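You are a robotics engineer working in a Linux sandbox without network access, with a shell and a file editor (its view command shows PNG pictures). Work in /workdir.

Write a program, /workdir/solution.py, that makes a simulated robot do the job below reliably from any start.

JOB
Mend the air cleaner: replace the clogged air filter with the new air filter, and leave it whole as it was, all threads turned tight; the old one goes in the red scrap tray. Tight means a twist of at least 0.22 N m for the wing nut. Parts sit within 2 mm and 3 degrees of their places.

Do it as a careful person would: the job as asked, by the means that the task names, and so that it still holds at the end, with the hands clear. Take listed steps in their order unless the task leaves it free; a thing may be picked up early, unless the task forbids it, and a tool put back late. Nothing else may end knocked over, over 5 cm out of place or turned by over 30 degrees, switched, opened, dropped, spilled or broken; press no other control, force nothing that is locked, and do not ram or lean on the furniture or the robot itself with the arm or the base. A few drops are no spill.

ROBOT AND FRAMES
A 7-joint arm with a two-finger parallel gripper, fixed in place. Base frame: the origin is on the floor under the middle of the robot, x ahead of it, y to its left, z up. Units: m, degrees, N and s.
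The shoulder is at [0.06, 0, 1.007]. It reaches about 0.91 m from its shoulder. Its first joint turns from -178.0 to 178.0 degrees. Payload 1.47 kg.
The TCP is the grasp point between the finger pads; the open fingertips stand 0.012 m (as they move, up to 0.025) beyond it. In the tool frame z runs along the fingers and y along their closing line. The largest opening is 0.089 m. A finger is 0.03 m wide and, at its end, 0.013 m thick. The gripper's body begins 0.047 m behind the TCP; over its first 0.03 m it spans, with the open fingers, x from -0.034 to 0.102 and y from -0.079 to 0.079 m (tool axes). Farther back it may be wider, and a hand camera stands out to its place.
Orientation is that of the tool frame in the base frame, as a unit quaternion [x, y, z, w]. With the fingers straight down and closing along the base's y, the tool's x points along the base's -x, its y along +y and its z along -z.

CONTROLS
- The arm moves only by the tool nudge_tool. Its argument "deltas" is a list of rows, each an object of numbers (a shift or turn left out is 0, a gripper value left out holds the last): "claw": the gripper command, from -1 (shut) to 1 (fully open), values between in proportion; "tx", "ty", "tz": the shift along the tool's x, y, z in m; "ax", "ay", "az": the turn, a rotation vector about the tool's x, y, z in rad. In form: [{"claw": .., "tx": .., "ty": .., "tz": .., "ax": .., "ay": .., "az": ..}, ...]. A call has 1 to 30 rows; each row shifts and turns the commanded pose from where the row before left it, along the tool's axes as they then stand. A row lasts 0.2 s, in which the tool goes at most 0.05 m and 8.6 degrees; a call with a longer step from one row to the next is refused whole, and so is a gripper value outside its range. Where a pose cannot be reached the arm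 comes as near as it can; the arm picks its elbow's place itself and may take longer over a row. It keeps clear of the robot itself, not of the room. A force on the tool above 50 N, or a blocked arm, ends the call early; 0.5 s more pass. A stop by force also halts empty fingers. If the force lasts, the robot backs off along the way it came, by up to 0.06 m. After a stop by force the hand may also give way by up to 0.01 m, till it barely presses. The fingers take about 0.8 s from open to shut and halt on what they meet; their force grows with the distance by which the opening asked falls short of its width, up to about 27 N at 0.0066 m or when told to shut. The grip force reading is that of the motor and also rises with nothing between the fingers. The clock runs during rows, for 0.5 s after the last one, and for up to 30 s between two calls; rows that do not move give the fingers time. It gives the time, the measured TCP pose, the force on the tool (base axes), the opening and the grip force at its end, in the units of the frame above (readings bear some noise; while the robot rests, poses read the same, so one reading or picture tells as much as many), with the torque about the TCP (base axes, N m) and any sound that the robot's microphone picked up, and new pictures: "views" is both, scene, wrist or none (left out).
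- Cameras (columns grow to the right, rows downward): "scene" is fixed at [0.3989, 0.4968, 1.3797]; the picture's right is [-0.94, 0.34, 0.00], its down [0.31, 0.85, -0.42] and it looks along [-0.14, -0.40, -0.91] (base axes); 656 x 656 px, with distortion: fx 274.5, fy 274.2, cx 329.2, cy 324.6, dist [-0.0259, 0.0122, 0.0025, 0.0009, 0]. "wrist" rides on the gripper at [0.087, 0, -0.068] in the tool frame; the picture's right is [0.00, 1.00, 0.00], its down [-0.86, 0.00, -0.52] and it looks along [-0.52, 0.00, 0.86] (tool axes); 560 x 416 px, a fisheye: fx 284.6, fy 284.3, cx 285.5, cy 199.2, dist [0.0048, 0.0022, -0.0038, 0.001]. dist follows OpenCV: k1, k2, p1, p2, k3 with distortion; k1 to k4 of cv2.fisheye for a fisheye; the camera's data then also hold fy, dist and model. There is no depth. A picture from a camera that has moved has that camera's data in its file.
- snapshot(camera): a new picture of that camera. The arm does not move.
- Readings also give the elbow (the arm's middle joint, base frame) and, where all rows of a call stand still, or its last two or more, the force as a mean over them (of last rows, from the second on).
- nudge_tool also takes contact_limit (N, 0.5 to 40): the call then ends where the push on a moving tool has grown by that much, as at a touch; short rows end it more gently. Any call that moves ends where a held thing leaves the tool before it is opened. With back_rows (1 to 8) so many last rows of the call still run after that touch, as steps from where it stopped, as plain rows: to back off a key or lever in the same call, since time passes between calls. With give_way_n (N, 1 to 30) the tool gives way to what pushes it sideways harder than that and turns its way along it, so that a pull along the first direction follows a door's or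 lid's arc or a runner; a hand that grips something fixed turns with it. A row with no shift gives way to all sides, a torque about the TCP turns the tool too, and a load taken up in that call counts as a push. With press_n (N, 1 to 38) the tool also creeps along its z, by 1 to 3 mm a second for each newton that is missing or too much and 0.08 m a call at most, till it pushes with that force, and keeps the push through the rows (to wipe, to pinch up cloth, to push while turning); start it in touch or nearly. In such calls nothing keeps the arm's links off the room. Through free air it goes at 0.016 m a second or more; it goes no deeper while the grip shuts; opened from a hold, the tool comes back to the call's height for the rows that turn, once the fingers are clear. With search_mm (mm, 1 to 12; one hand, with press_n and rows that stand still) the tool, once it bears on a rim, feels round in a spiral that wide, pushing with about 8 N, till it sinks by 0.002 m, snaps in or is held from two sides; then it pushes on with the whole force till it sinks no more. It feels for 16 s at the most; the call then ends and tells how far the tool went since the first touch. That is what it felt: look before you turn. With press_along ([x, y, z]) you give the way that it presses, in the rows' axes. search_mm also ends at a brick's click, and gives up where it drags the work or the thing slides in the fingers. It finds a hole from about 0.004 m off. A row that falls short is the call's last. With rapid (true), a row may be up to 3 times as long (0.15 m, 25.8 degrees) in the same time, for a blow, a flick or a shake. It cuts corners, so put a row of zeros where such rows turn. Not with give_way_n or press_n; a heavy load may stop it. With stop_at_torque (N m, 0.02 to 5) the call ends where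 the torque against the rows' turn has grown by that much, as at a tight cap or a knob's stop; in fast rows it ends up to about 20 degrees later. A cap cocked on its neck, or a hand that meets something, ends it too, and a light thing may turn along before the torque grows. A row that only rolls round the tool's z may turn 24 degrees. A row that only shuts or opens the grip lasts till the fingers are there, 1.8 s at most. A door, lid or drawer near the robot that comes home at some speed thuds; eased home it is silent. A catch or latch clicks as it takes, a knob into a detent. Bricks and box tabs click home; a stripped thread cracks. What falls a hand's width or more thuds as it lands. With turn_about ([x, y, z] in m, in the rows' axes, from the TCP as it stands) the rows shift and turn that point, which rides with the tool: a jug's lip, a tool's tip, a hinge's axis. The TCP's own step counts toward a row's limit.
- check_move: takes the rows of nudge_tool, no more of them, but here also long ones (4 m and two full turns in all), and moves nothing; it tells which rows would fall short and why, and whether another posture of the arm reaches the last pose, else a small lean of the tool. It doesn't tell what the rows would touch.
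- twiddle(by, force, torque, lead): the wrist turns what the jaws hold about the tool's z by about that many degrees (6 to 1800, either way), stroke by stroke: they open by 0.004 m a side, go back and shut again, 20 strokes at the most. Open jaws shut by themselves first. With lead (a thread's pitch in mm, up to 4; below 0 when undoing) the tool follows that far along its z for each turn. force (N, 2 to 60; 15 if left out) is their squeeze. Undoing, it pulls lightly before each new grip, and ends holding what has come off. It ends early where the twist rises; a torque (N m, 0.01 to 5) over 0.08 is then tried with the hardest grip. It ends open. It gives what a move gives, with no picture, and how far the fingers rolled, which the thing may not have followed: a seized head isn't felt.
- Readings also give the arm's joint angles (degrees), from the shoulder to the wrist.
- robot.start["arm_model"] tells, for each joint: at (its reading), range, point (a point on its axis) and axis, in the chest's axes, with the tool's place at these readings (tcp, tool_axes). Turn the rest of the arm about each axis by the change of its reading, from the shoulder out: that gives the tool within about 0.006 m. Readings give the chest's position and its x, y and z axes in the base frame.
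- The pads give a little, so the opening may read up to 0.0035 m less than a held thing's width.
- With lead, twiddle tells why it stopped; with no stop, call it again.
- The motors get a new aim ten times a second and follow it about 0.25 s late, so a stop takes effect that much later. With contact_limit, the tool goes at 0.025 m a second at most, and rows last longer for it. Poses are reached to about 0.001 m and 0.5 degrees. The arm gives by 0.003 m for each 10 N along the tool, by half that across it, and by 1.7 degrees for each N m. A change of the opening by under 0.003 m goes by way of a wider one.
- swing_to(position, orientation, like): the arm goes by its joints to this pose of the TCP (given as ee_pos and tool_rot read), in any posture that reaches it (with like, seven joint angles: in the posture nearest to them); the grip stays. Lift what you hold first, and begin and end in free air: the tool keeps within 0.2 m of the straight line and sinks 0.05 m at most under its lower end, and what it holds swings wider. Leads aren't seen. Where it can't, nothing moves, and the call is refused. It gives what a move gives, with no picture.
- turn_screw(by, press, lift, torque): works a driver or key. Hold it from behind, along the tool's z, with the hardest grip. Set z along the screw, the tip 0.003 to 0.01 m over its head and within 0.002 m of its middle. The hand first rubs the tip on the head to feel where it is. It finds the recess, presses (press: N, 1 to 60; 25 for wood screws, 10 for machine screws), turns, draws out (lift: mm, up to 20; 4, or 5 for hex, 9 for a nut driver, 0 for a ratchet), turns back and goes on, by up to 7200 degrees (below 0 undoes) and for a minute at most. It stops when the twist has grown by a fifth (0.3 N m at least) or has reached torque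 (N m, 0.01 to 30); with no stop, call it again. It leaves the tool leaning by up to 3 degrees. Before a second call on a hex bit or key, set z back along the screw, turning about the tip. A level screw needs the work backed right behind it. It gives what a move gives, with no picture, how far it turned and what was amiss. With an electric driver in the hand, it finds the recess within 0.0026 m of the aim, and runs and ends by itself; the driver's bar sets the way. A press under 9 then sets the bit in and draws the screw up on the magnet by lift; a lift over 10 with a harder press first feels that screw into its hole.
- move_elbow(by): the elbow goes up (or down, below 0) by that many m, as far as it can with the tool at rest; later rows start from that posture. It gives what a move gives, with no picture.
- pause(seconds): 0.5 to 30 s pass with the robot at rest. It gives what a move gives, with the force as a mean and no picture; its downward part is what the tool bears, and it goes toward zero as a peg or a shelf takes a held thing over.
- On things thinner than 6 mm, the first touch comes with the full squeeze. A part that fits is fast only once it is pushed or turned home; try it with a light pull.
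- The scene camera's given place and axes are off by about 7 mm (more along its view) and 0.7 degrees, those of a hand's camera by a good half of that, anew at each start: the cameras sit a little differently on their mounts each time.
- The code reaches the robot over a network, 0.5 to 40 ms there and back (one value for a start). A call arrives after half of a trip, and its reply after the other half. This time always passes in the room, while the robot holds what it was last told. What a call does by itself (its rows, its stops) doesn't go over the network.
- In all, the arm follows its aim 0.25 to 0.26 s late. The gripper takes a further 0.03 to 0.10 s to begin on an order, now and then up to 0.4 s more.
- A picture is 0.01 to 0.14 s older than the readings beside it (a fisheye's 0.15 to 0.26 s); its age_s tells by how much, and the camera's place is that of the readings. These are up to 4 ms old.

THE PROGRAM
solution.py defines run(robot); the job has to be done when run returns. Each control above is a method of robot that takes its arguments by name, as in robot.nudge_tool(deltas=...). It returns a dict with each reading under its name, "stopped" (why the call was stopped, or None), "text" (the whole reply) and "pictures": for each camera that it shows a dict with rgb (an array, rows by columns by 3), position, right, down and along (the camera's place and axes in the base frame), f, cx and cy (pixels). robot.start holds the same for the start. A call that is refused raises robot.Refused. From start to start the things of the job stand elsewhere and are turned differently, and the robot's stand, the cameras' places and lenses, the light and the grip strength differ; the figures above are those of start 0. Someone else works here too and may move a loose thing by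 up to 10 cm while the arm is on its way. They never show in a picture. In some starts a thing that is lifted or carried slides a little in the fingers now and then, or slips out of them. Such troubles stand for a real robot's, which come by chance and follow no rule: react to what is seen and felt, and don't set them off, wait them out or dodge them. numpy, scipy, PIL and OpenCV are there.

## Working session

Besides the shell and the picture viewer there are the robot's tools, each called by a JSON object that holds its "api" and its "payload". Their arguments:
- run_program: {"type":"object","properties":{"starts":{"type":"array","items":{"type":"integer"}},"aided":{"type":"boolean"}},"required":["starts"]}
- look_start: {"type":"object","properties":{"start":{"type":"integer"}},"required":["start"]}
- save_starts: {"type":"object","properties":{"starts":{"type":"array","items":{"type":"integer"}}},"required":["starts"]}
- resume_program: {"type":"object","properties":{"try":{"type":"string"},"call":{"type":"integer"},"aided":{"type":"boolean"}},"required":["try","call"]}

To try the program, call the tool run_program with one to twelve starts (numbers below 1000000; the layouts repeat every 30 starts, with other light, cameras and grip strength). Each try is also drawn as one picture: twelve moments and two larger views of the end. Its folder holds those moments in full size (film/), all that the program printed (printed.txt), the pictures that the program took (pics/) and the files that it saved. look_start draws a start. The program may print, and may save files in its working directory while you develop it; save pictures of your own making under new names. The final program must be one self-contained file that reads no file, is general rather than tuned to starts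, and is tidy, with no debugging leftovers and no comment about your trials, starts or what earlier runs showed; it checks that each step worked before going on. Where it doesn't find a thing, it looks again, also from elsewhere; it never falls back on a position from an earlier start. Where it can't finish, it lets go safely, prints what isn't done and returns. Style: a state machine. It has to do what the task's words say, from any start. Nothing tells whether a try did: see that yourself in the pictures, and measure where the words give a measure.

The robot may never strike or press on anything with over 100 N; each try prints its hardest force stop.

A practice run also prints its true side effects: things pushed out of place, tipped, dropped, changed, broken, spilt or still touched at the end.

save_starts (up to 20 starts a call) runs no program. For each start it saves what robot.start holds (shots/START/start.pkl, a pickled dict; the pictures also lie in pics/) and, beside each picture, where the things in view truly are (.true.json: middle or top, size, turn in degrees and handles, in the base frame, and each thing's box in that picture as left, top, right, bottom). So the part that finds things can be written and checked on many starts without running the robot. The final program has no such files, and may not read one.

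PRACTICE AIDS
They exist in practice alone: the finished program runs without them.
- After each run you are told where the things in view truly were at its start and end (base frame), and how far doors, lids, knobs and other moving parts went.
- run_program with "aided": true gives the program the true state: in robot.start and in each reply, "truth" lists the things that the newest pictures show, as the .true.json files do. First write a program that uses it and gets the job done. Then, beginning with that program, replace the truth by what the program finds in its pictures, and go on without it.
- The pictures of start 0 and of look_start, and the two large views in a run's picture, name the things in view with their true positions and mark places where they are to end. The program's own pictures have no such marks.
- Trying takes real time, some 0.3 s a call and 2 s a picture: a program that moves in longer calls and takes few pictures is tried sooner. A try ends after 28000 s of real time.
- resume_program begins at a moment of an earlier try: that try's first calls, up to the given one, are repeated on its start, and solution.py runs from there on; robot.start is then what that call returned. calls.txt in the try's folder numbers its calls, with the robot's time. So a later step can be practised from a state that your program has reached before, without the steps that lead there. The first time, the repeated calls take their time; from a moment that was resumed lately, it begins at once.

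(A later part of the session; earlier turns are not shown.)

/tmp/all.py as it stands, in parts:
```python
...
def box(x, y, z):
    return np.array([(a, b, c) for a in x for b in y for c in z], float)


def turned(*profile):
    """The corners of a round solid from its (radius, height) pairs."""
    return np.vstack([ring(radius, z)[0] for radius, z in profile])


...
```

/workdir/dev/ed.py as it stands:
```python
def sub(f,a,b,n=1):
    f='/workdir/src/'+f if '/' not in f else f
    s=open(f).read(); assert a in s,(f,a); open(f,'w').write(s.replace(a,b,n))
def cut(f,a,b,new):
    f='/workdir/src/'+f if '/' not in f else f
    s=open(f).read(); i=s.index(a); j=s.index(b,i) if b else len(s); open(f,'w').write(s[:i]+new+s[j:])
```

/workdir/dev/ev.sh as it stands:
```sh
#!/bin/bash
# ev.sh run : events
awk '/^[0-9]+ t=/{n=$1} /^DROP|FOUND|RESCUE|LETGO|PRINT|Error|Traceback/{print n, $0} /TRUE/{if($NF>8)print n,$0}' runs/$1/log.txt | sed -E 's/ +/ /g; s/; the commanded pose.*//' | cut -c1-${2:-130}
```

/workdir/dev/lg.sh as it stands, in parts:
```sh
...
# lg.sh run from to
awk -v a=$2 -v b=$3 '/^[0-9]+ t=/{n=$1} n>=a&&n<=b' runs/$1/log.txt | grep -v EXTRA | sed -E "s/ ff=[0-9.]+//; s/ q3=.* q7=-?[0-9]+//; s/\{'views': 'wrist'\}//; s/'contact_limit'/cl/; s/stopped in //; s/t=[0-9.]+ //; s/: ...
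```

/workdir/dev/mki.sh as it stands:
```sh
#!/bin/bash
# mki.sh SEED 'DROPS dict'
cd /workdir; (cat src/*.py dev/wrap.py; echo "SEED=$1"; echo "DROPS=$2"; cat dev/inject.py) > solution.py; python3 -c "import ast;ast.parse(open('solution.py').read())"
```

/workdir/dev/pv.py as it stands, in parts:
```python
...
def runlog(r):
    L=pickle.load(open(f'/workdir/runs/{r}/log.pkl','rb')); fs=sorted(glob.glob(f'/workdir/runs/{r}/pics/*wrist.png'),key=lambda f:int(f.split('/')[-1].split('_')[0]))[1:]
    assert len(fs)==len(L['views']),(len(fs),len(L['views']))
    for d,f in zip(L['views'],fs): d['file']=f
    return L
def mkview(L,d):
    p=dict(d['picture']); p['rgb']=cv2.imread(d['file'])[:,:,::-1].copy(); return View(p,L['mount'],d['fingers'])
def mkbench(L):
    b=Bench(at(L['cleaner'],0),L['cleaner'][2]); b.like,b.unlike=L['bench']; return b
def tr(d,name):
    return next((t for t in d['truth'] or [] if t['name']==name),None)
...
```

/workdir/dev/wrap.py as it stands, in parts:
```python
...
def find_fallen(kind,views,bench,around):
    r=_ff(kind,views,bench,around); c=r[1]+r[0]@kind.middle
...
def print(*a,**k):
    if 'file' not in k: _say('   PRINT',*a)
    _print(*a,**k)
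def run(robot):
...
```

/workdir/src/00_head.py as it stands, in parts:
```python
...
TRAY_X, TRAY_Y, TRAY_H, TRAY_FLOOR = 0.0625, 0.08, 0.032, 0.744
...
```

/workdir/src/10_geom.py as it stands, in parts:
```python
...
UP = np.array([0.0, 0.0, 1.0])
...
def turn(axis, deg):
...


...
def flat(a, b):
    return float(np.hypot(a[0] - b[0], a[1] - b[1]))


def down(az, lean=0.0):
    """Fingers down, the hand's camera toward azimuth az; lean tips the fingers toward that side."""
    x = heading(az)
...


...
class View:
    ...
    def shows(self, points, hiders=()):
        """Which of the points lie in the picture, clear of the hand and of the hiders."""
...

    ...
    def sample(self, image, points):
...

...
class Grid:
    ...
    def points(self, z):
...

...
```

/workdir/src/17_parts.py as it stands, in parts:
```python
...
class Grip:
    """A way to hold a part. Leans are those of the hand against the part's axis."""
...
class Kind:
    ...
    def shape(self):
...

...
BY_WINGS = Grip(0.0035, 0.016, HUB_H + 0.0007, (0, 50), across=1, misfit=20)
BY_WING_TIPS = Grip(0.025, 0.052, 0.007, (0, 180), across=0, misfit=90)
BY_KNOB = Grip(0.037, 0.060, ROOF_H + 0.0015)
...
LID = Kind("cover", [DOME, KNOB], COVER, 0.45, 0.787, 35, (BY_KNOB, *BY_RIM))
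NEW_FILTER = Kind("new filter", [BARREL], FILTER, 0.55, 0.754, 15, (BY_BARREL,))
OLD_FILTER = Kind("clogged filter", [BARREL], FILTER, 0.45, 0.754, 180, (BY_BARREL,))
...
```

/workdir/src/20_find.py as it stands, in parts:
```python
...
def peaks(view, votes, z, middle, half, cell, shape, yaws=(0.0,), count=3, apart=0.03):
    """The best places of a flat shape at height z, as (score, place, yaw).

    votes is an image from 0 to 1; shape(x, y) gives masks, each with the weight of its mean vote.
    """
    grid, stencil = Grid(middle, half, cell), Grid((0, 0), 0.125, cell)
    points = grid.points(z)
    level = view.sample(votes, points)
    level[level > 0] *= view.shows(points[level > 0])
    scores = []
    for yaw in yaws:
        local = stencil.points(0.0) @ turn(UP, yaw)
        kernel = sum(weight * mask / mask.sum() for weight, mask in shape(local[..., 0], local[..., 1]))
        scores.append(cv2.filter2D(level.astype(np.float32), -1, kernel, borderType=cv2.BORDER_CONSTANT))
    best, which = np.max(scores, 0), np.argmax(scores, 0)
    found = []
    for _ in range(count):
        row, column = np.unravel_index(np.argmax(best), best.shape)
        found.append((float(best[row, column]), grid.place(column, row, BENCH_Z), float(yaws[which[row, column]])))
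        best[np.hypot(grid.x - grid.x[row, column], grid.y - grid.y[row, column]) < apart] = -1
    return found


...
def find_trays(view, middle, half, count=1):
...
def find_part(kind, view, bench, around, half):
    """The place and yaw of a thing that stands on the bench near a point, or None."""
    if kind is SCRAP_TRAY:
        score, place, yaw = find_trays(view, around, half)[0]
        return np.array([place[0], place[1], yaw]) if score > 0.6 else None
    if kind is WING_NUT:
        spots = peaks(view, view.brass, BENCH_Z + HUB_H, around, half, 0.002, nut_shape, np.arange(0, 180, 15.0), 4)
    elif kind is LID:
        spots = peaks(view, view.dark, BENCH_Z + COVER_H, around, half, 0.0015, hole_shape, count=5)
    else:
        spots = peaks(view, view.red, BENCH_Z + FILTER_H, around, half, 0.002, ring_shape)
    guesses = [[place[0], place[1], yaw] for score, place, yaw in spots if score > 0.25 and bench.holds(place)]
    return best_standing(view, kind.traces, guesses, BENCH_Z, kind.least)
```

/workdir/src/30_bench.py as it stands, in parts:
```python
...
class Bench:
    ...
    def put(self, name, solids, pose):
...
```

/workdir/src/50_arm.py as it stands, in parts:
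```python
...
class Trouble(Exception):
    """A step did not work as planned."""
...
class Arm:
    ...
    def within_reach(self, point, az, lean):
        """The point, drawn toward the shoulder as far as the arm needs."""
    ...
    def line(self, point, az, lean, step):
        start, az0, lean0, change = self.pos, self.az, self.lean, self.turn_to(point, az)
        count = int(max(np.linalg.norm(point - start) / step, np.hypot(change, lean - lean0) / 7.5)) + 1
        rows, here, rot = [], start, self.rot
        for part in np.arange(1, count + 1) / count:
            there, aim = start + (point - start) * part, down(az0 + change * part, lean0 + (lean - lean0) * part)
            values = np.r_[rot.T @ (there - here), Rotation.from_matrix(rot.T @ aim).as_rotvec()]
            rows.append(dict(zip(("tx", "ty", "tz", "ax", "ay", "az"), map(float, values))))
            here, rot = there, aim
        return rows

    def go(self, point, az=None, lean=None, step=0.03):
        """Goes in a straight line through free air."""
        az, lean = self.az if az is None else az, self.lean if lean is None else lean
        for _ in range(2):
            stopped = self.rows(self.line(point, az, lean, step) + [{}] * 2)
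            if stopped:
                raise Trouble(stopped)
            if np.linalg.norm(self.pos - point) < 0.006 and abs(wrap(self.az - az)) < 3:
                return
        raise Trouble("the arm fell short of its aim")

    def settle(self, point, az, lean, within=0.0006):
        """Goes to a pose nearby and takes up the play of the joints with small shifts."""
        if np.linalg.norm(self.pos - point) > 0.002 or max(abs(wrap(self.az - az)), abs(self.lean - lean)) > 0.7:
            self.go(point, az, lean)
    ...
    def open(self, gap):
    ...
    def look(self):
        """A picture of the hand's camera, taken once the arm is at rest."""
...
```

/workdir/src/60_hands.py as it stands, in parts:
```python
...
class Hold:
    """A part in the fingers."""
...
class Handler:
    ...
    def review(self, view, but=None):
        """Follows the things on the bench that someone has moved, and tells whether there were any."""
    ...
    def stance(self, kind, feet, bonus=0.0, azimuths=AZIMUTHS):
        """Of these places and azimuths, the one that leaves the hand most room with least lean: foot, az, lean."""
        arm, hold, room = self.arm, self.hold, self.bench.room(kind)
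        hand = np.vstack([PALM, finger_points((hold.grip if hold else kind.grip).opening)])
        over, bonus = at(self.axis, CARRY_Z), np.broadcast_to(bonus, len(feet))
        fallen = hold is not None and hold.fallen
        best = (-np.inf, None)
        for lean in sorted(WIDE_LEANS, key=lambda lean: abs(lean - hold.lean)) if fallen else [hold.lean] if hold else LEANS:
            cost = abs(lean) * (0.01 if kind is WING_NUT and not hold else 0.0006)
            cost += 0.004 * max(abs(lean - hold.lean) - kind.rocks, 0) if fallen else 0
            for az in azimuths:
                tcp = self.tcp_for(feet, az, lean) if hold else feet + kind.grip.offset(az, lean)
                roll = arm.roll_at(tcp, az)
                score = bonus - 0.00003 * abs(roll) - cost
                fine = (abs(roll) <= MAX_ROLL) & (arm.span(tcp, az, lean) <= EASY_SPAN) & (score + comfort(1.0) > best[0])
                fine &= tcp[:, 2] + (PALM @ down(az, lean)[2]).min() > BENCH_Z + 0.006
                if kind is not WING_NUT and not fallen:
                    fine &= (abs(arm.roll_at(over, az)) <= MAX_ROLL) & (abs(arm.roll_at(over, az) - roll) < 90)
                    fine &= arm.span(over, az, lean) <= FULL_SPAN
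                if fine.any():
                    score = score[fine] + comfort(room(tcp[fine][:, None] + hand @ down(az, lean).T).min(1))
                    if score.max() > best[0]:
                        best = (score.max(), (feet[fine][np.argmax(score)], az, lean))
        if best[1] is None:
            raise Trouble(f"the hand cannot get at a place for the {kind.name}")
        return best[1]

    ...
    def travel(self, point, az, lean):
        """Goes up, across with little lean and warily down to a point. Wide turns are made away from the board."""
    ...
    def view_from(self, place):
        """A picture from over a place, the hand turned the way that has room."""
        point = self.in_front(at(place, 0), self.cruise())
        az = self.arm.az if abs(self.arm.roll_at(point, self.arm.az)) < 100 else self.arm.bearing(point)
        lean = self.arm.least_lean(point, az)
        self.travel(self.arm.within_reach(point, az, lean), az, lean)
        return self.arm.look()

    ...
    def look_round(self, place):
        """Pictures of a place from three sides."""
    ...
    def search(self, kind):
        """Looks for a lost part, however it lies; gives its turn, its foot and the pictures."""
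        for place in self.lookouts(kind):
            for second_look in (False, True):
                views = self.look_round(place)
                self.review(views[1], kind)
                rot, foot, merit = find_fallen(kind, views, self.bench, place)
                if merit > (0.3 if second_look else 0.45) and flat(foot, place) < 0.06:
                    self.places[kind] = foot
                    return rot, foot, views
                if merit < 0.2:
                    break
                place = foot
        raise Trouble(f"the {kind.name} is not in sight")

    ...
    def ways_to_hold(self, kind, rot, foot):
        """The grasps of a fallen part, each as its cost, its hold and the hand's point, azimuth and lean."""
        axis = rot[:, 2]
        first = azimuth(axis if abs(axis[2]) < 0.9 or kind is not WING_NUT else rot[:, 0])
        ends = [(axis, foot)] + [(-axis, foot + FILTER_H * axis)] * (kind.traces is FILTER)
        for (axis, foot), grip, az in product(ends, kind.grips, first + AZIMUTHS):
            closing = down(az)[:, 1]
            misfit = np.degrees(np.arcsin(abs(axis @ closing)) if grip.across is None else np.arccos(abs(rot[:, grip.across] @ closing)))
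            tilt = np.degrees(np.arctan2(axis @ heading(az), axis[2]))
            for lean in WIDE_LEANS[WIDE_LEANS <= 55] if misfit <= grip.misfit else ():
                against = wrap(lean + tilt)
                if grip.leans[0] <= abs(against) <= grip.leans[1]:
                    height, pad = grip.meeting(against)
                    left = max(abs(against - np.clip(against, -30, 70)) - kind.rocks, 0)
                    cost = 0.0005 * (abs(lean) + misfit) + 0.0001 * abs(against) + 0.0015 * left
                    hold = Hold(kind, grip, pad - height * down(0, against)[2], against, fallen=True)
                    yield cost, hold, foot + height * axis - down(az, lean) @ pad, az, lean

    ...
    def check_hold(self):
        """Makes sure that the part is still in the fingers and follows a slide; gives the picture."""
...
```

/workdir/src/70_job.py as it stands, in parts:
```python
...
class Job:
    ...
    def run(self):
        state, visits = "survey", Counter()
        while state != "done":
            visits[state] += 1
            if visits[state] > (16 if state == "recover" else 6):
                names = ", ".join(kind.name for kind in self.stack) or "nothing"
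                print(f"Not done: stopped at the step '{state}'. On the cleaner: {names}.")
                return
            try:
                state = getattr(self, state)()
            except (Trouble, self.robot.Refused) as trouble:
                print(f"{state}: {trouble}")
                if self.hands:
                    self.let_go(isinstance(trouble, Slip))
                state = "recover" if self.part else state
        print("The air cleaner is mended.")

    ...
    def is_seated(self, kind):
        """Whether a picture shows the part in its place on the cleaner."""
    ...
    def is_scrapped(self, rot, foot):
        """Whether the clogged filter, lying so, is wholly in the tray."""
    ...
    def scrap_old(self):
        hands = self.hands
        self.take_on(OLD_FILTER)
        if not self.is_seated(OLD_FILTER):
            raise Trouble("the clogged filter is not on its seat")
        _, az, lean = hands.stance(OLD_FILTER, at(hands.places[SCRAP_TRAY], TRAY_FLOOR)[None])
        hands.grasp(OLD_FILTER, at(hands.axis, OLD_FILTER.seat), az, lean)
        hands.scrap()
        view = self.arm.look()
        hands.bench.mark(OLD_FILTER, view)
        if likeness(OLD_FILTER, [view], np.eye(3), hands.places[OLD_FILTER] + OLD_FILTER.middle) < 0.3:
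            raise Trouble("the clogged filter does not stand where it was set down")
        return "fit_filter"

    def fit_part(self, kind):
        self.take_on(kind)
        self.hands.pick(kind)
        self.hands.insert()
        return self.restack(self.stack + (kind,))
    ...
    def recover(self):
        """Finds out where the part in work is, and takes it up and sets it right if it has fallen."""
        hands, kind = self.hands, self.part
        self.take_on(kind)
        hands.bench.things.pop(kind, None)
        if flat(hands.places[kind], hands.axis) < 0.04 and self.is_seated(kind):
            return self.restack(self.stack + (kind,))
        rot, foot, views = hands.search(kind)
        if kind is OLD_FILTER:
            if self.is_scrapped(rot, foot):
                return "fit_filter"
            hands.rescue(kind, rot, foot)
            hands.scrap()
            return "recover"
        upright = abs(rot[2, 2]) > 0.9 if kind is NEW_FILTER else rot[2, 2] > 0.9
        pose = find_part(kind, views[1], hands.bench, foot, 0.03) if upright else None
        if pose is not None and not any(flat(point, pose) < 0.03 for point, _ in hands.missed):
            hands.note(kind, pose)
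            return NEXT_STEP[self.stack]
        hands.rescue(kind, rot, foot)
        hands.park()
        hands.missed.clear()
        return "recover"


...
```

{"api": "run_program", "payload": {"starts": [40,44], "aided": true}}

```text
start 40: the program ran to its end; ended at 1445 s after 685 calls; force stops 0; side effects: none; picture: runs/017_start40/film.png
truly, at the start (base frame, m): new air filter middle [0.783, 0.119, 0.775], turned -130.0 degrees; air cleaner cover middle [0.668, 0.202, 0.814], turned 135.0 degrees; wing nut middle [0.668, 0.202, 0.851], turned 135.0 degrees; scrap top [0.537, 0.325, 0.744], turned 146.0 degrees; red scrap tray middle [0.537, 0.325, 0.756], turned 146.0 degrees
truly, at the end (base frame, m): air cleaner cover middle [0.668, 0.202, 0.815], turned 139.0 degrees; wing nut middle [0.66, 0.215, 0.851], turned 77.0 degrees; clogged air filter middle [0.533, 0.328, 0.779], turned -38.0 degrees; scrap top [0.537, 0.325, 0.744], turned 146.0 degrees; air cleaner leaflet middle [0.491, 0.051, 0.873], turned 137.0 degrees; red scrap tray middle [0.537, 0.325, 0.756], turned 146.0 degrees; short socket wrench middle [0.898, -0.12, 0.807], turned -135.0 degrees; oil plunger middle [0.972, -0.01, 0.756], turned 135.0 degrees; rotor screw middle [0.998, -0.037, 0.755], turned 135.0 degrees
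unscrew: test drop
recover: the wing nut is not in the fingers
remove_cover: a part slipped out of the fingers
remove_cover: test drop
scrap_old: test drop
recover: something is in the hand's way
fit_filter: test drop
recover: the arm fell short of its aim
putting down: the arm fell short of its aim
recover: something is in the way of the new filter
putting down: something is in the way of the new filter
fit_cover: test drop
fit_cover: a part slipped out of the fingers
recover: the cover is not in the fingers
start_nut: test drop
Not done: stopped at the step 'recover'. On the cleaner: new filter, cover.

start 44: the program ran to its end; ended at 2618 s after 1045 calls; force stops 0; side effects: ac cover on the floor; picture: runs/017_start44/film.png
truly, at the start (base frame, m): new air filter middle [0.603, -0.36, 0.775], turned 55.0 degrees; air cleaner cover middle [0.665, -0.18, 0.814], turned 90.0 degrees; wing nut middle [0.665, -0.18, 0.851], turned 90.0 degrees; scrap top [0.644, -0.011, 0.744], turned 109.0 degrees; air cleaner leaflet middle [0.424, -0.18, 0.873], turned 90.0 degrees
truly, at the end (base frame, m): new air filter middle [0.603, -0.379, 0.775], turned 14.0 degrees; air cleaner cover middle [0.89, 0.055, 0.027], turned 128.0 degrees; wing nut middle [0.663, -0.307, 0.749], turned -149.0 degrees; clogged air filter middle [0.665, -0.18, 0.789], turned 90.0 degrees; scrap top [0.644, -0.011, 0.744], turned 109.0 degrees; red scrap tray middle [0.644, -0.011, 0.756], turned 109.0 degrees; air cleaner leaflet middle [0.424, -0.18, 0.873], turned 90.0 degrees
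unscrew: test drop
recover: the hand is held back
remove_cover: test drop
recover: the cover is not in sight
recover: the cover is not in sight
recover: the cover is not in sight
recover: the cover is not in sight
recover: the cover is not in sight
recover: the cover is not in sight
recover: the cover is not in sight
recover: the cover is not in sight
recover: the cover is not in sight
recover: the cover is not in sight
recover: the cover is not in sight
recover: the cover is not in sight
recover: the cover is not in sight
recover: the cover is not in sight
Not done: stopped at the step 'recover'. On the cleaner: clogged filter.
```

```bash
cd /workdir && dev/ev.sh 017_start40 | uniq -f1 | head -75; echo; dev/ev.sh 017_start44 | head -22
```

```text
120 DROP ('wing nut', False) 35
120 PRINT unscrew: test drop
123 TRUE wing nut [670 305 748] yaw 49.0 tilt 88
127 FOUND wing nut [670 303 760] tilt 65 toward -76 merit 0.28 from axis 102
133 FOUND wing nut [670 305 747] tilt 94 toward -45 merit 0.5 from axis 104
141 RESCUE wing nut grip 1 against 119 lean 24 gap 9.4
142 PRINT recover: the wing nut is not in the fingers
147 TRUE wing nut [674 303 747] yaw 116.0 tilt 90
151 FOUND wing nut [674 302 746] tilt 96 toward 25 merit 0.85 from axis 101
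160 RESCUE wing nut grip 1 against 96 lean 0 gap 13.8
172 LETGO lean 75 of 96
178 TRUE wing nut [561 456 746] yaw -4.0 tilt 123
182 FOUND wing nut [561 455 744] tilt 133 toward -93 merit 0.73 from axis 276
191 RESCUE wing nut grip 1 against 133 lean 0 gap 38.0
204 LETGO lean 75 of 133
214 FOUND wing nut [548 471 748] tilt 5 toward 56 merit 0.61 from axis 296
226 PRINT remove_cover: a part slipped out of the fingers
243 DROP ('cover', False) 31
243 PRINT remove_cover: test drop
248 TRUE air cleaner cover [683 171 824] yaw 143.0 tilt 38
252 FOUND cover [685 169 822] tilt 44 toward -62 merit 0.72 from axis 36
257 RESCUE cover grip 0 against 44 lean 0 gap 38.8
267 LETGO lean 20 of 44
278 FOUND cover [811 -20 767] tilt 4 toward 122 merit 0.76 from axis 264
296 DROP ('clogged filter', False) 112
296 PRINT scrap_old: test drop
301 TRUE clogged air filter [602 258 794] yaw 164.0 tilt 41
305 FOUND clogged filter [604 257 796] tilt 41 toward -34 merit 0.58 from axis 85
314 RESCUE clogged filter grip 0 against -41 lean 0 gap 56.7
334 PRINT recover: something is in the hand's way
334 RESCUE clogged filter grip 0 against -41 lean 0 gap 56.7
344 LETGO lean 0 of -41
356 FOUND clogged filter [749 61 776] tilt 1 toward -112 merit 0.61 from axis 162
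364 RESCUE clogged filter grip 0 against -1 lean 0 gap 57.0
374 LETGO lean 0 of -1
385 FOUND clogged filter [534 326 778] tilt 0 toward 63 merit 0.87 from axis 183
405 DROP ('new filter', True) 64
405 PRINT fit_filter: test drop
410 TRUE new air filter [795 116 769] yaw -123.0 tilt 90
414 FOUND new filter [797 114 766] tilt 92 toward -33 merit 0.73 from axis 155
420 FOUND new filter [796 115 766] tilt 91 toward 147 merit 0.75 from axis 154
432 FOUND new filter [795 115 769] tilt 89 toward 147 merit 0.72 from axis 153
441 RESCUE new filter grip 0 against 79 lean -10 gap 56.9
447 PRINT recover: the arm fell short of its aim
447 RESCUE new filter grip 0 against 79 lean -7 gap 56.9
450 PRINT putting down: the arm fell short of its aim
455 TRUE new air filter [759 132 769] yaw -139.0 tilt 90
459 FOUND new filter [756 136 764] tilt 101 toward -50 merit 0.55 from axis 109
465 FOUND new filter [759 131 769] tilt 89 toward 131 merit 0.77 from axis 115
471 FOUND new filter [758 131 767] tilt 89 toward -49 merit 0.74 from axis 114
478 RESCUE new filter grip 0 against 94 lean 5 gap 57.1
489 PRINT recover: something is in the way of the new filter
489 RESCUE new filter grip 0 against 94 lean 80 gap 57.1
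496 PRINT putting down: something is in the way of the new filter
508 FOUND new filter [685 331 774] tilt 1 toward 7 merit 0.88 from axis 131
553 DROP ('cover', True) 44
553 PRINT fit_cover: test drop
562 FOUND cover [460 196 812] tilt 160 toward 106 merit 0.31 from axis 209
568 FOUND cover [438 179 803] tilt 95 toward -134 merit 0.28 from axis 231
574 FOUND cover [841 -28 768] tilt 12 toward -33 merit 0.69 from axis 287
580 FOUND cover [838 -24 766] tilt 2 toward 70 merit 0.72 from axis 282
596 PRINT fit_cover: a part slipped out of the fingers
608 FOUND cover [839 -26 765] tilt 5 toward 36 merit 0.73 from axis 284
616 RESCUE cover grip 0 against -26 lean -25 gap 0.1
617 PRINT recover: the cover is not in the fingers
628 FOUND cover [797 57 765] tilt 2 toward -78 merit 0.71 from axis 193
634 FOUND cover [798 57 764] tilt 1 toward 3 merit 0.81 from axis 193
684 DROP ('wing nut', True) 7
684 PRINT start_nut: test drop
685 PRINT Not done: stopped at the step 'recover'. On the cleaner: new filter, cover.

128 DROP ('wing nut', False) 30
128 PRINT unscrew: test drop
135 FOUND wing nut [665 -180 857] tilt 2 toward -22 merit 0.8 from axis 1
141 RESCUE wing nut grip 1 against 2 lean 0 gap 37.8
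142 PRINT recover: the hand is held back
142 RESCUE wing nut grip 1 against 2 lean 0 gap 37.8
153 LETGO lean 10 of 2
163 FOUND wing nut [665 -310 749] tilt 1 toward -12 merit 0.71 from axis 130
181 DROP ('cover', False) 97
181 PRINT remove_cover: test drop
186 TRUE air cleaner cover [890 55 27] yaw 128.0 tilt 180
190 FOUND cover [491 -360 785] tilt 118 toward -84 merit 0.12 from axis 250
196 FOUND cover [515 -44 835] tilt 58 toward 47 merit 0.09 from axis 203
202 FOUND cover [489 -53 803] tilt 40 toward 24 merit 0.29 from axis 218
207 FOUND cover [477 -62 796] tilt 98 toward -167 merit 0.23 from axis 222
213 FOUND cover [486 -47 798] tilt 47 toward 35 merit 0.24 from axis 224
219 FOUND cover [489 -66 800] tilt 50 toward -37 merit 0.25 from axis 210
227 FOUND cover [505 -75 826] tilt 82 toward 60 merit 0.14 from axis 192
235 FOUND cover [525 -114 828] tilt 58 toward 172 merit 0.21 from axis 155
241 FOUND cover [489 -48 801] tilt 52 toward 43 merit 0.29 from axis 221
241 PRINT recover: the cover is not in sight
248 FOUND cover [453 -339 793] tilt 142 toward 84 merit 0.11 from axis 265
```

```bash
cd /workdir && f(){ awk -v a=$2 -v b=$3 '/^[0-9]+ t=/{n=$1} n>=a&&n<=b' runs/$1/log.txt | grep -E "^[0-9]|HELD" | sed -E "s/ ff=[0-9.]+//; s/\{'views': 'wrist'\}//; s/'contact_limit'/cl/; s/stopped in //; s/t=[0-9.]+ //; s/ Tz=[-0-9.]+//; s/([0-9]+) [a-z_]+\//\1 /; s/; the commanded.*//" | cut -c1-${4:-190}; }; f 017_start40 315 334; echo; f 017_start40 441 450 330; echo; f 017_start40 479 490
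```

```text
315 rescue/lift/rise/feel 6 {cl: 12.0} p=[619.4 247.5 849.4] az=145.8 L=-0.2 gap=56.7 F=[0.2 -1.0 -0.4] q3=32 q7=-108  
316 rescue/lift/rise/go/go 6  p=[618.0 247.0 964.9] az=145.9 L=-0.2 gap=56.7 F=[-0.3 -0.1 -0.2] q3=34 q7=-112  
317 rescue/lift/check_hold/look 1  p=[618.0 246.9 964.8] az=145.9 L=-0.2 gap=56.7 F=[-0.2 0.0 -0.6] q3=34 q7=-112  
   HELD clogged air filter [20.4 -0.4 29.7] yaw 165.0 tilt 41
318 scrap/carry/travel/go/go 6  p=[537.4 332.4 965.5] az=145.9 L=-0.2 gap=56.7 F=[-0.3 0.5 -0.8] q3=38 q7=-100  
319 scrap/carry/travel/go/go 18  p=[537.2 333.6 965.6] az=29.9 L=0.1 gap=56.7 F=[0.1 0.2 -0.8] q3=20 q7=10  
320 scrap/carry/travel/go/go 3  p=[520.5 316.3 963.5] az=29.9 L=-0.1 gap=56.7 F=[-0.2 -0.0 -0.3] q3=20 q7=9  
321 scrap/carry/check_hold/look 1  p=[520.6 316.3 963.5] az=29.9 L=-0.1 gap=56.7 F=[0.1 0.0 -0.9] q3=20 q7=9  
   HELD clogged air filter [19.1 -0.2 32.5] yaw 48.0 tilt 37
322 scrap/locate/view_from/travel/go/go 3  p=[539.7 329.4 965.5] az=29.9 L=-0.1 gap=56.7 F=[0.3 -0.2 -0.7] q3=19 q7=10  
323 scrap/locate/view_from/look 1  p=[539.6 329.4 965.6] az=29.9 L=-0.1 gap=56.7 F=[-0.2 0.4 -0.4] q3=19 q7=10  
   HELD clogged air filter [19.1 -0.1 32.6] yaw 48.0 tilt 37
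324 scrap/locate/view_from/travel/go/go 13  p=[752.8 117.2 967.5] az=30.1 L=8.2 gap=56.7 F=[0.4 -0.1 -0.2] q3=13 q7=-18  
325 scrap/locate/view_from/look 1  p=[752.9 117.3 967.9] az=30.1 L=8.2 gap=56.7 F=[-0.2 0.2 -0.9] q3=13 q7=-18  
   HELD clogged air filter [18.9 -0.1 31.9] yaw 51.0 tilt 45
326 scrap/carry/travel/go/go 11  p=[548.7 282.9 961.8] az=29.7 L=-0.3 gap=56.7 F=[-0.3 0.1 -0.8] q3=18 q7=4  
327 scrap/carry/travel/go 3  p=[547.8 283.1 965.8] az=30.2 L=0.1 gap=56.7 F=[-0.2 0.2 -0.7] q3=18 q7=4  
328 scrap/carry/check_hold/look 1  p=[547.7 283.1 965.8] az=30.2 L=0.1 gap=56.7 F=[-0.2 0.1 -0.8] q3=18 q7=4  
   HELD clogged air filter [19.0 -0.2 31.8] yaw 48.0 tilt 37
329 scrap/locate/view_from/travel/go/go 3  p=[570.6 298.7 965.3] az=30.2 L=0.1 gap=56.7 F=[0.5 -0.1 -0.6] q3=18 q7=5  
330 scrap/locate/view_from/look 1  p=[570.6 298.7 965.6] az=30.2 L=0.1 gap=56.7 F=[0.1 0.0 -0.8] q3=18 q7=5  
   HELD clogged air filter [18.8 0.1 32.6] yaw 49.0 tilt 37
331 scrap/locate/view_from/travel/go/go 11  p=[752.9 115.0 965.6] az=30.3 L=7.9 gap=56.7 F=[0.4 -0.6 -0.3] q3=15 q7=-18  
332 scrap/locate/view_from/look 1  p=[752.7 115.3 965.6] az=30.3 L=7.9 gap=56.7 F=[0.0 0.4 -0.5] q3=15 q7=-18  
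   HELD clogged air filter [19.1 0.1 32.5] yaw 51.0 tilt 45
333 scrap/set_down/travel/go/go 11  p=[550.0 284.1 965.9] az=30.0 L=-0.0 gap=56.7 F=[-0.4 -0.0 -0.7] q3=20 q7=5  
334 scrap/set_down/travel/feel 25 {cl: 5.0} p=[546.3 284.6 843.9] az=30.0 L=0.0 gap=56.7 F=[-0.7 0.2 0.5] q3=18 q7=7 STOP row 25: the force on the tool changed by as much as was asked

441 rescue/shut 3  p=[774.9 129.6 782.5] az=147.0 L=-10.1 gap=56.9 F=[-0.0 0.0 -0.0] q3=6 q7=-128  
442 rescue/lift/rise/feel 6 {cl: 12.0} p=[774.5 129.1 806.8] az=147.0 L=-9.9 gap=56.9 F=[0.1 -0.5 0.2] q3=7 q7=-128  
443 rescue/lift/rise/go/go 8  p=[756.5 126.7 965.5] az=147.0 L=-9.9 gap=56.9 F=[-0.4 -0.1 -0.3] q3=8 q7=-131  
444 rescue/lift/check_hold/look 1  p=[756.4 126.8 965.1] az=147.0 L=-9.9 gap=56.9 F=[-0.3 -0.1 -0.4] q3=8 q7=-131  
   HELD new air filter [-22.0 -0.4 18.2] yaw -123.0 tilt 90
445 park/carry/travel/go/go 30  p=[756.4 125.0 964.6] az=131.9 L=-6.6 gap=56.9 F=[-0.4 0.2 0.2] q3=5 q7=-119  
446 park/carry/travel/go/go 1  p=[756.4 125.0 964.6] az=132.0 L=-6.6 gap=56.9 F=[0.0 0.0 -0.6] q3=5 q7=-119  
447 park/carry/travel/go/go 29  p=[754.8 124.4 964.3] az=129.8 L=-6.6 gap=56.9 F=[-0.4 -0.1 0.5] q3=5 q7=-117  
448 lift/check_hold/look 1  p=[754.8 124.5 964.4] az=130.0 L=-6.5 gap=56.9 F=[-0.1 -0.2 -0.3] q3=5 q7=-117  
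   HELD new air filter [-22.0 -0.2 18.0] yaw -140.0 tilt 93
449 park/carry/travel/go/go 28  p=[752.8 123.8 963.1] az=126.3 L=-5.4 gap=56.9 F=[0.2 -0.5 -0.1] q3=5 q7=-114  
450 park/carry/travel/go/go 28  p=[751.1 122.8 963.3] az=122.6 L=-4.6 gap=56.9 F=[0.1 -0.6 -0.1] q3=5 q7=-111  

479 rescue/lift/rise/feel 6 {cl: 12.0} p=[771.4 116.5 809.4] az=-49.1 L=4.9 gap=57.1 F=[0.9 -1.0 -0.3] q3=-22 q7=54  
480 rescue/lift/rise/go/go 8  p=[738.8 111.0 964.2] az=-49.1 L=4.8 gap=57.1 F=[-0.0 0.1 -0.1] q3=-23 q7=54  
481 rescue/lift/check_hold/look 1  p=[738.8 111.2 963.9] az=-49.1 L=4.8 gap=57.1 F=[-0.2 0.0 -0.1] q3=-23 q7=54  
   HELD new air filter [-20.8 -0.1 14.2] yaw -139.0 tilt 90
482 park/carry/travel/go/go 10  p=[659.1 317.1 967.2] az=-49.0 L=4.7 gap=57.1 F=[-0.2 0.2 -0.6] q3=-21 q7=73  
483 park/carry/travel/go/go 9  p=[686.0 331.6 963.8] az=-15.0 L=35.1 gap=57.1 F=[0.0 0.2 -0.5] q3=-31 q7=58  
484 park/carry/travel/go/go 3  p=[687.3 330.7 964.7] az=-15.0 L=35.1 gap=57.1 F=[-0.2 0.1 -0.6] q3=-31 q7=58  
485 park/carry/travel/go/go 8  p=[685.9 330.7 965.5] az=-15.0 L=79.8 gap=57.1 F=[0.1 -0.1 -0.3] q3=-78 q7=118  
486 park/carry/check_hold/look 1  p=[685.9 330.7 965.4] az=-15.0 L=79.8 gap=57.1 F=[-0.1 -0.0 -0.8] q3=-78 q7=118  
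   HELD new air filter [-21.0 -0.2 15.4] yaw -122.0 tilt 15
487 park/set_down/travel/feel 28 {cl: 5.0} p=[687.8 330.3 829.0] az=-15.0 L=80.3 gap=57.1 F=[-0.3 0.8 -0.8] q3=-74 q7=130  
488 park/set_down/check_hold/look 1  p=[687.8 330.3 829.1] az=-15.0 L=80.3 gap=57.1 F=[0.0 -0.4 -0.5] q3=-74 q7=130  
   HELD new air filter [-23.0 -0.4 14.5] yaw -121.0 tilt 11
489 park/set_down/feel 23 {cl: 2.0} p=[687.4 330.4 828.1] az=-14.8 L=80.1 gap=57.1 F=[-0.2 0.2 -0.5] q3=-74 q7=130 STOP row 3: the force on the tool changed by as much as was asked
490 lift/rise/feel 6 {cl: 12.0} p=[686.9 330.5 852.8] az=-15.0 L=80.3 gap=57.1 F=[-0.8 0.6 -0.5] q3=-75 q7=128  
```

```bash
cd /workdir && cat > /tmp/e.py <<'E'
exec(open('/workdir/dev/ed.py').read())
cut('20_find.py','    level = view.sample(votes, points)','    best, which =','''    seen = view.shows(points).astype(np.float32)
    level = np.dstack([view.sample(votes, points) * seen, seen])

    def mean_vote(mask):
        total, share = cv2.split(cv2.filter2D(level, -1, mask / mask.sum(), borderType=cv2.BORDER_CONSTANT))
        return total / np.maximum(share, 0.5)

    scores = []
    for yaw in yaws:
        local = stencil.points(0.0) @ turn(UP, yaw)
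        scores.append(sum(weight * mean_vote(mask) for weight, mask in shape(local[..., 0], local[..., 1])))
''')
sub('17_parts.py','BY_WING_TIPS = Grip(0.025,','BY_WING_TIPS = Grip(0.0035,')
sub('17_parts.py','0.55, 0.754, 15,','0.55, 0.754, 22,')
sub('50_arm.py','''            there, aim = start + (point - start) * part, down(az0 + change * part, lean0 + (lean - lean0) * part)
''','''            there, angles = start + (point - start) * part, (az0 + change * part, lean0 + (lean - lean0) * part)
            if part < 1 and np.hypot(change, lean - lean0) > 10:
                there = self.within_reach(there, *angles)
            aim = down(*angles)
''')
cut('60_hands.py','            for second_look in (False, True):','        raise Trouble(f"the {kind.name} is not in sight")','''            for _ in range(2):
                views = self.look_round(place)
                self.review(views[1], kind)
                rot, foot, merit = find_fallen(kind, views, self.bench, place)
                near, place = flat(foot + rot @ kind.middle, place) < 0.06, foot + rot @ kind.middle
                if merit > 0.4 and near:
                    self.places[kind] = place
                    return rot, foot, views
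                if merit < 0.2:
                    break
''')
sub('60_hands.py','''                    hold = Hold(kind, grip, pad - height * down(0, against)[2], against, fallen=True)
''','''                    upright = against if misfit < 25 else lean
                    hold = Hold(kind, grip, pad - height * down(0, upright)[2], upright, fallen=True)
''')
sub('60_hands.py','''                score = bonus - 0.00003 * abs(roll) - cost
''','''                score = bonus - cost - 0.00003 * abs(roll) - 0.0005 * max(abs(lean) - 35, 0) * abs(np.sin(np.radians(roll)))
''')
sub('70_job.py','''        state, visits = "survey", Counter()
        while state != "done":
            visits[state] += 1
            if visits[state] > (16 if state == "recover" else 6):
''','''        state, visits, troubles = "survey", Counter(), Counter()
        while state != "done":
            visits[state] += 1
            if visits[state] > 24 or max(troubles.values(), default=0) > 3:
''')
sub('70_job.py','''                print(f"{state}: {trouble}")
''','''                print(f"{state}: {trouble}")
                troubles[self.stack, self.part, str(trouble)] += 1
''')
sub('70_job.py','if flat(hands.places[kind], hands.axis) < 0.04 and self.is_seated(kind):','if flat(hands.places[kind], hands.axis) < 0.08 and self.is_seated(kind):')
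sub('70_job.py','''            raise Trouble("the clogged filter does not stand where it was set down")
        return "fit_filter"
''','''            raise Trouble("the clogged filter does not stand where it was set down")
        return self.scrapped()

    def scrapped(self):
        self.hands.bench.put("scrap", [turned((0.04, 0), (0.04, 0.076))], self.hands.places[OLD_FILTER])
        return "fit_filter"
''')
sub('70_job.py','''            if self.is_scrapped(rot, foot):
                return "fit_filter"''','''            if self.is_scrapped(rot, foot):
                return self.scrapped()''')
E
python3 /tmp/e.py; cat > /tmp/t23.py <<'E'
exec(open('/workdir/dev/pv.py').read())
for r in sys.argv[1:]:
    L=runlog(r); b=mkbench(L); out=[]
    T=next(tr(d,'red scrap tray') for d in L['views'] if tr(d,'red scrap tray'))
    for d in L['views']:
        t=tr(d,'red scrap tray') or T; T=t
        if flat(t['centre'],d['pos'])>0.33 or not('scrap' in d['where'] or 'survey' in d['where']) or 'look_round' in d['where']: continue
        v=mkview(L,d); s,p,y=find_trays(v,t['centre'],0.2)[0]
        out.append(f"{d['call']}:{flat(t['centre'],d['pos'])*100:.0f}cm {s:.2f} e{flat(p,t['centre'])*1e3:.0f}")
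    print(r,' | '.join(out))
E
python3 /tmp/t23.py 017_start40 015_start30 015_start31 015_start34 015_start37
```

```text
017_start40 4:5cm 0.98 e0 | 280:18cm 0.96 e5 | 290:18cm 0.46 e34 | 293:18cm 0.91 e18 | 321:2cm 0.96 e0 | 323:1cm 0.40 e5 | 325:30cm 0.85 e0 | 328:4cm 0.97 e0 | 330:4cm 0.46 e32 | 332:30cm 0.85 e5 | 371:1cm 0.99 e0 | 373:0cm 0.98 e0
015_start30 4:5cm 0.97 e0 | 159:21cm 0.87 e5 | 168:21cm 0.97 e16 | 172:21cm 0.89 e5 | 174:0cm 0.98 e0 | 176:0cm 0.99 e0
015_start31 4:6cm 0.97 e0 | 167:18cm 0.96 e0 | 173:18cm 0.94 e5 | 177:18cm 0.97 e0 | 179:1cm 0.98 e0 | 181:0cm 0.98 e0
015_start34 4:5cm 0.96 e0 | 152:19cm 0.92 e0 | 162:19cm 0.83 e39 | 166:19cm 0.94 e0 | 168:0cm 0.72 e7 | 170:1cm 0.75 e7 | 172:1cm 0.91 e0
015_start37 4:6cm 0.93 e0 | 154:18cm 0.88 e5 | 163:18cm 0.99 e20 | 167:18cm 0.89 e5 | 169:1cm 0.97 e0 | 171:1cm 0.98 e0
```

```bash
cd /workdir && cat > /tmp/e.py <<'E'
exec(open('/workdir/dev/ed.py').read())
sub('20_find.py','''        return np.array([place[0], place[1], yaw]) if score > 0.6 else None''','''        corners = box((-TRAY_X, TRAY_X), (-TRAY_Y, TRAY_Y), [TRAY_H]) @ turn(UP, yaw).T + place
        return np.array([place[0], place[1], yaw]) if score > 0.65 and view.shows(corners).sum() >= 2 else None''')
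sub('60_hands.py','''        self.travel(self.arm.within_reach(point, az, lean), az, lean)
        return self.arm.look()''','''        self.travel(self.arm.within_reach(point, az, lean), az, lean)
        return self.check_hold() if self.hold else self.arm.look()''')
s=open('/tmp/t23.py').read()
s=s.replace('''e{flat(p,t['centre'])*1e3:.0f}")''','''e{flat(p,t['centre'])*1e3:.0f} c{v.shows(box((-TRAY_X, TRAY_X), (-TRAY_Y, TRAY_Y), [TRAY_H]) @ turn(UP, y).T + p).sum()}")''')
open('/tmp/t23.py','w').write(s)
E
python3 /tmp/e.py; python3 /tmp/t23.py 017_start40 015_start30 015_start31 015_start34 015_start37 015_start35 015_start36 015_start38
```

```text
017_start40 4:5cm 0.98 e0 c4 | 280:18cm 0.96 e5 c2 | 290:18cm 0.46 e34 c3 | 293:18cm 0.91 e18 c2 | 321:2cm 0.96 e0 c3 | 323:1cm 0.40 e5 c4 | 325:30cm 0.85 e0 c4 | 328:4cm 0.97 e0 c2 | 330:4cm 0.46 e32 c4 | 332:30cm 0.85 e5 c4 | 371:1cm 0.99 e0 c3 | 373:0cm 0.98 e0 c3
015_start30 4:5cm 0.97 e0 c4 | 159:21cm 0.87 e5 c3 | 168:21cm 0.97 e16 c1 | 172:21cm 0.89 e5 c4 | 174:0cm 0.98 e0 c3 | 176:0cm 0.99 e0 c2
015_start31 4:6cm 0.97 e0 c4 | 167:18cm 0.96 e0 c4 | 173:18cm 0.94 e5 c2 | 177:18cm 0.97 e0 c4 | 179:1cm 0.98 e0 c3 | 181:0cm 0.98 e0 c3
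015_start34 4:5cm 0.96 e0 c4 | 152:19cm 0.92 e0 c3 | 162:19cm 0.83 e39 c1 | 166:19cm 0.94 e0 c4 | 168:0cm 0.72 e7 c3 | 170:1cm 0.75 e7 c4 | 172:1cm 0.91 e0 c2
015_start37 4:6cm 0.93 e0 c4 | 154:18cm 0.88 e5 c3 | 163:18cm 0.99 e20 c1 | 167:18cm 0.89 e5 c3 | 169:1cm 0.97 e0 c3 | 171:1cm 0.98 e0 c3
015_start35 4:5cm 0.98 e0 c4 | 157:17cm 0.93 e0 c4 | 163:17cm 0.92 e14 c2 | 167:17cm 0.95 e0 c3 | 169:1cm 0.99 e0 c4 | 171:0cm 0.99 e0 c2
015_start36 4:5cm 0.99 e0 c4 | 164:17cm 0.93 e0 c3 | 171:17cm 0.88 e18 c2 | 175:17cm 0.95 e0 c3 | 177:1cm 0.99 e0 c4 | 179:0cm 0.99 e0 c2
015_start38 4:5cm 0.99 e0 c4 | 154:20cm 0.89 e18 c3 | 160:20cm 0.97 e18 c1 | 164:20cm 0.86 e0 c3 | 166:1cm 0.99 e0 c3 | 169:0cm 0.99 e0 c3
```

```bash
cd /workdir && sed -i "s/    _print(\*a,\*\*k)/    if 'file' in k or not ('test drop' in a[0]): _print(*a,**k)/" dev/wrap.py && dev/mki.sh 1 "{('wing nut',False):(0,.03),('cover',False):(.0,.06),('clogged filter',False):(.1,.17),('new filter',True):(.01,.06),('cover',True):(.05,.09),('wing nut',True):(0,.02)}"
```

```text
(no output)
```

{"api": "run_program", "payload": {"starts": [41,45,46,48], "aided": true}}

```text
start 41: the program ran to its end; ended at 325 s after 204 calls; force stops 0; side effects: none; picture: runs/018_start41/film.png
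truly, at the start (base frame, m): new air filter middle [0.401, 0.614, 0.775], turned -28.0 degrees; air cleaner cover middle [0.23, 0.615, 0.814], turned 180.0 degrees; wing nut middle [0.23, 0.615, 0.851], turned -180.0 degrees; scrap top [0.051, 0.606, 0.744], turned -175.0 degrees
truly, at the end (base frame, m): new air filter middle [0.401, 0.614, 0.775], turned -28.0 degrees; air cleaner cover middle [0.23, 0.615, 0.815], turned 180.0 degrees; wing nut middle [0.23, 0.615, 0.857], turned 163.0 degrees; scrap top [0.051, 0.606, 0.744], turned -175.0 degrees; air cleaner leaflet middle [0.23, 0.374, 0.873], turned 180.0 degrees; red scrap tray middle [0.051, 0.606, 0.756], turned -175.0 degrees; short socket wrench middle [0.62, 0.55, 0.807], turned -90.0 degrees; oil plunger middle [0.594, 0.68, 0.756], turned -180.0 degrees; rotor screw middle [0.632, 0.68, 0.755], turned 180.0 degrees
unscrew: a part slipped out of the fingers
unscrew: a part slipped out of the fingers
unscrew: a part slipped out of the fingers
unscrew: a part slipped out of the fingers
Not done: stopped at the step 'recover'. On the cleaner: clogged filter, cover.

start 45: the program ran to its end; ended at 1061 s after 499 calls; force stops 0; side effects: none; picture: runs/018_start45/film.png
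truly, at the start (base frame, m): new air filter middle [0.749, 0.038, 0.775], turned -130.0 degrees; air cleaner cover middle [0.668, 0.202, 0.814], turned 135.0 degrees; wing nut middle [0.668, 0.202, 0.851], turned 135.0 degrees; scrap top [0.538, 0.35, 0.744], turned 126.0 degrees; air cleaner leaflet middle [0.526, 0.0, 0.873], turned 135.0 degrees
truly, at the end (base frame, m): new air filter middle [0.669, 0.201, 0.789], turned -137.0 degrees; air cleaner cover middle [0.953, 0.081, 0.767], turned -74.0 degrees; wing nut middle [0.595, 0.275, 0.749], turned -17.0 degrees; clogged air filter middle [0.538, 0.344, 0.772], turned -149.0 degrees; scrap top [0.538, 0.35, 0.744], turned 125.0 degrees; short socket wrench middle [0.898, -0.12, 0.807], turned -135.0 degrees; oil plunger middle [0.972, -0.01, 0.756], turned 135.0 degrees; air cleaner leaflet middle [0.497, -0.029, 0.873], turned 131.0 degrees; rotor screw middle [0.998, -0.037, 0.755], turned 135.0 degrees; rotor screw middle [1.024, -0.062, 0.755], turned 135.0 degrees; rotor screw middle [1.049, -0.088, 0.755], turned 135.0 degrees; red scrap tray middle [0.538, 0.35, 0.756], turned 125.0 degrees
recover: the fingers struck something at the cover
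recover: the fingers struck something at the cover
recover: the fingers struck something at the cover
fit_cover: the hand cannot get at a place for the cover
fit_cover: the hand cannot get at a place for the cover
recover: the hand cannot get at the cover
recover: the hand cannot get at the cover
recover: the hand cannot get at the cover
recover: the hand cannot get at the cover
Not done: stopped at the step 'recover'. On the cleaner: new filter.

start 46: the program ran to its end; ended at 1588 s after 656 calls; force stops 0; side effects: ac cover on the floor; ac old was dropped, not set down; picture: runs/018_start46/film.png
truly, at the start (base frame, m): new air filter middle [0.776, 0.123, 0.775], turned -172.0 degrees; air cleaner cover middle [0.668, 0.202, 0.814], turned 135.0 degrees; wing nut middle [0.668, 0.202, 0.851], turned 135.0 degrees; scrap top [0.543, 0.362, 0.744], turned 123.0 degrees; air cleaner leaflet middle [0.453, 0.096, 0.873], turned 132.0 degrees
truly, at the end (base frame, m): new air filter middle [0.669, 0.202, 0.789], turned -53.0 degrees; clogged air filter middle [0.572, 0.403, 0.772], turned -151.0 degrees; scrap top [0.543, 0.362, 0.744], turned 123.0 degrees; red scrap tray middle [0.543, 0.362, 0.756], turned 123.0 degrees; air cleaner leaflet middle [0.449, 0.092, 0.873], turned 130.0 degrees
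recover: a part slipped out of the fingers
recover: something is in the hand's way
recover: the cover is not in sight
recover: the cover is not in sight
recover: the cover is not in sight
recover: the cover is not in sight
Not done: stopped at the step 'recover'. On the cleaner: new filter.

start 48: the program ran to its end; ended at 836 s after 385 calls; force stops 0; side effects: none; picture: runs/018_start48/film.png
truly, at the start (base frame, m): new air filter middle [0.439, 0.531, 0.775], turned 166.0 degrees; air cleaner cover middle [0.435, 0.28, 0.814], turned -90.0 degrees; wing nut middle [0.435, 0.28, 0.851], turned -90.0 degrees; scrap top [0.453, 0.074, 0.744], turned -82.0 degrees; red scrap tray middle [0.453, 0.074, 0.756], turned -82.0 degrees
truly, at the end (base frame, m): new air filter middle [0.358, 0.548, 0.769], turned 124.0 degrees; air cleaner cover middle [0.324, 0.383, 0.768], turned 53.0 degrees; wing nut middle [0.341, 0.479, 0.749], turned -26.0 degrees; clogged air filter middle [0.458, 0.078, 0.773], turned 179.0 degrees; scrap top [0.453, 0.074, 0.744], turned -82.0 degrees; oil plunger middle [0.37, 0.644, 0.756], turned -90.0 degrees; short socket wrench middle [0.5, 0.67, 0.807], turned 0.0 degrees; rotor screw middle [0.37, 0.682, 0.755], turned -90.0 degrees; rotor screw middle [0.37, 0.718, 0.755], turned -90.0 degrees; rotor screw middle [0.37, 0.754, 0.755], turned -90.0 degrees; air cleaner leaflet middle [0.67, 0.277, 0.873], turned -88.0 degrees
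recover: the hand cannot get at the new filter
recover: the hand cannot get at the new filter
recover: the hand cannot get at the new filter
recover: the hand cannot get at the new filter
Not done: stopped at the step 'recover'. On the cleaner: nothing.
```

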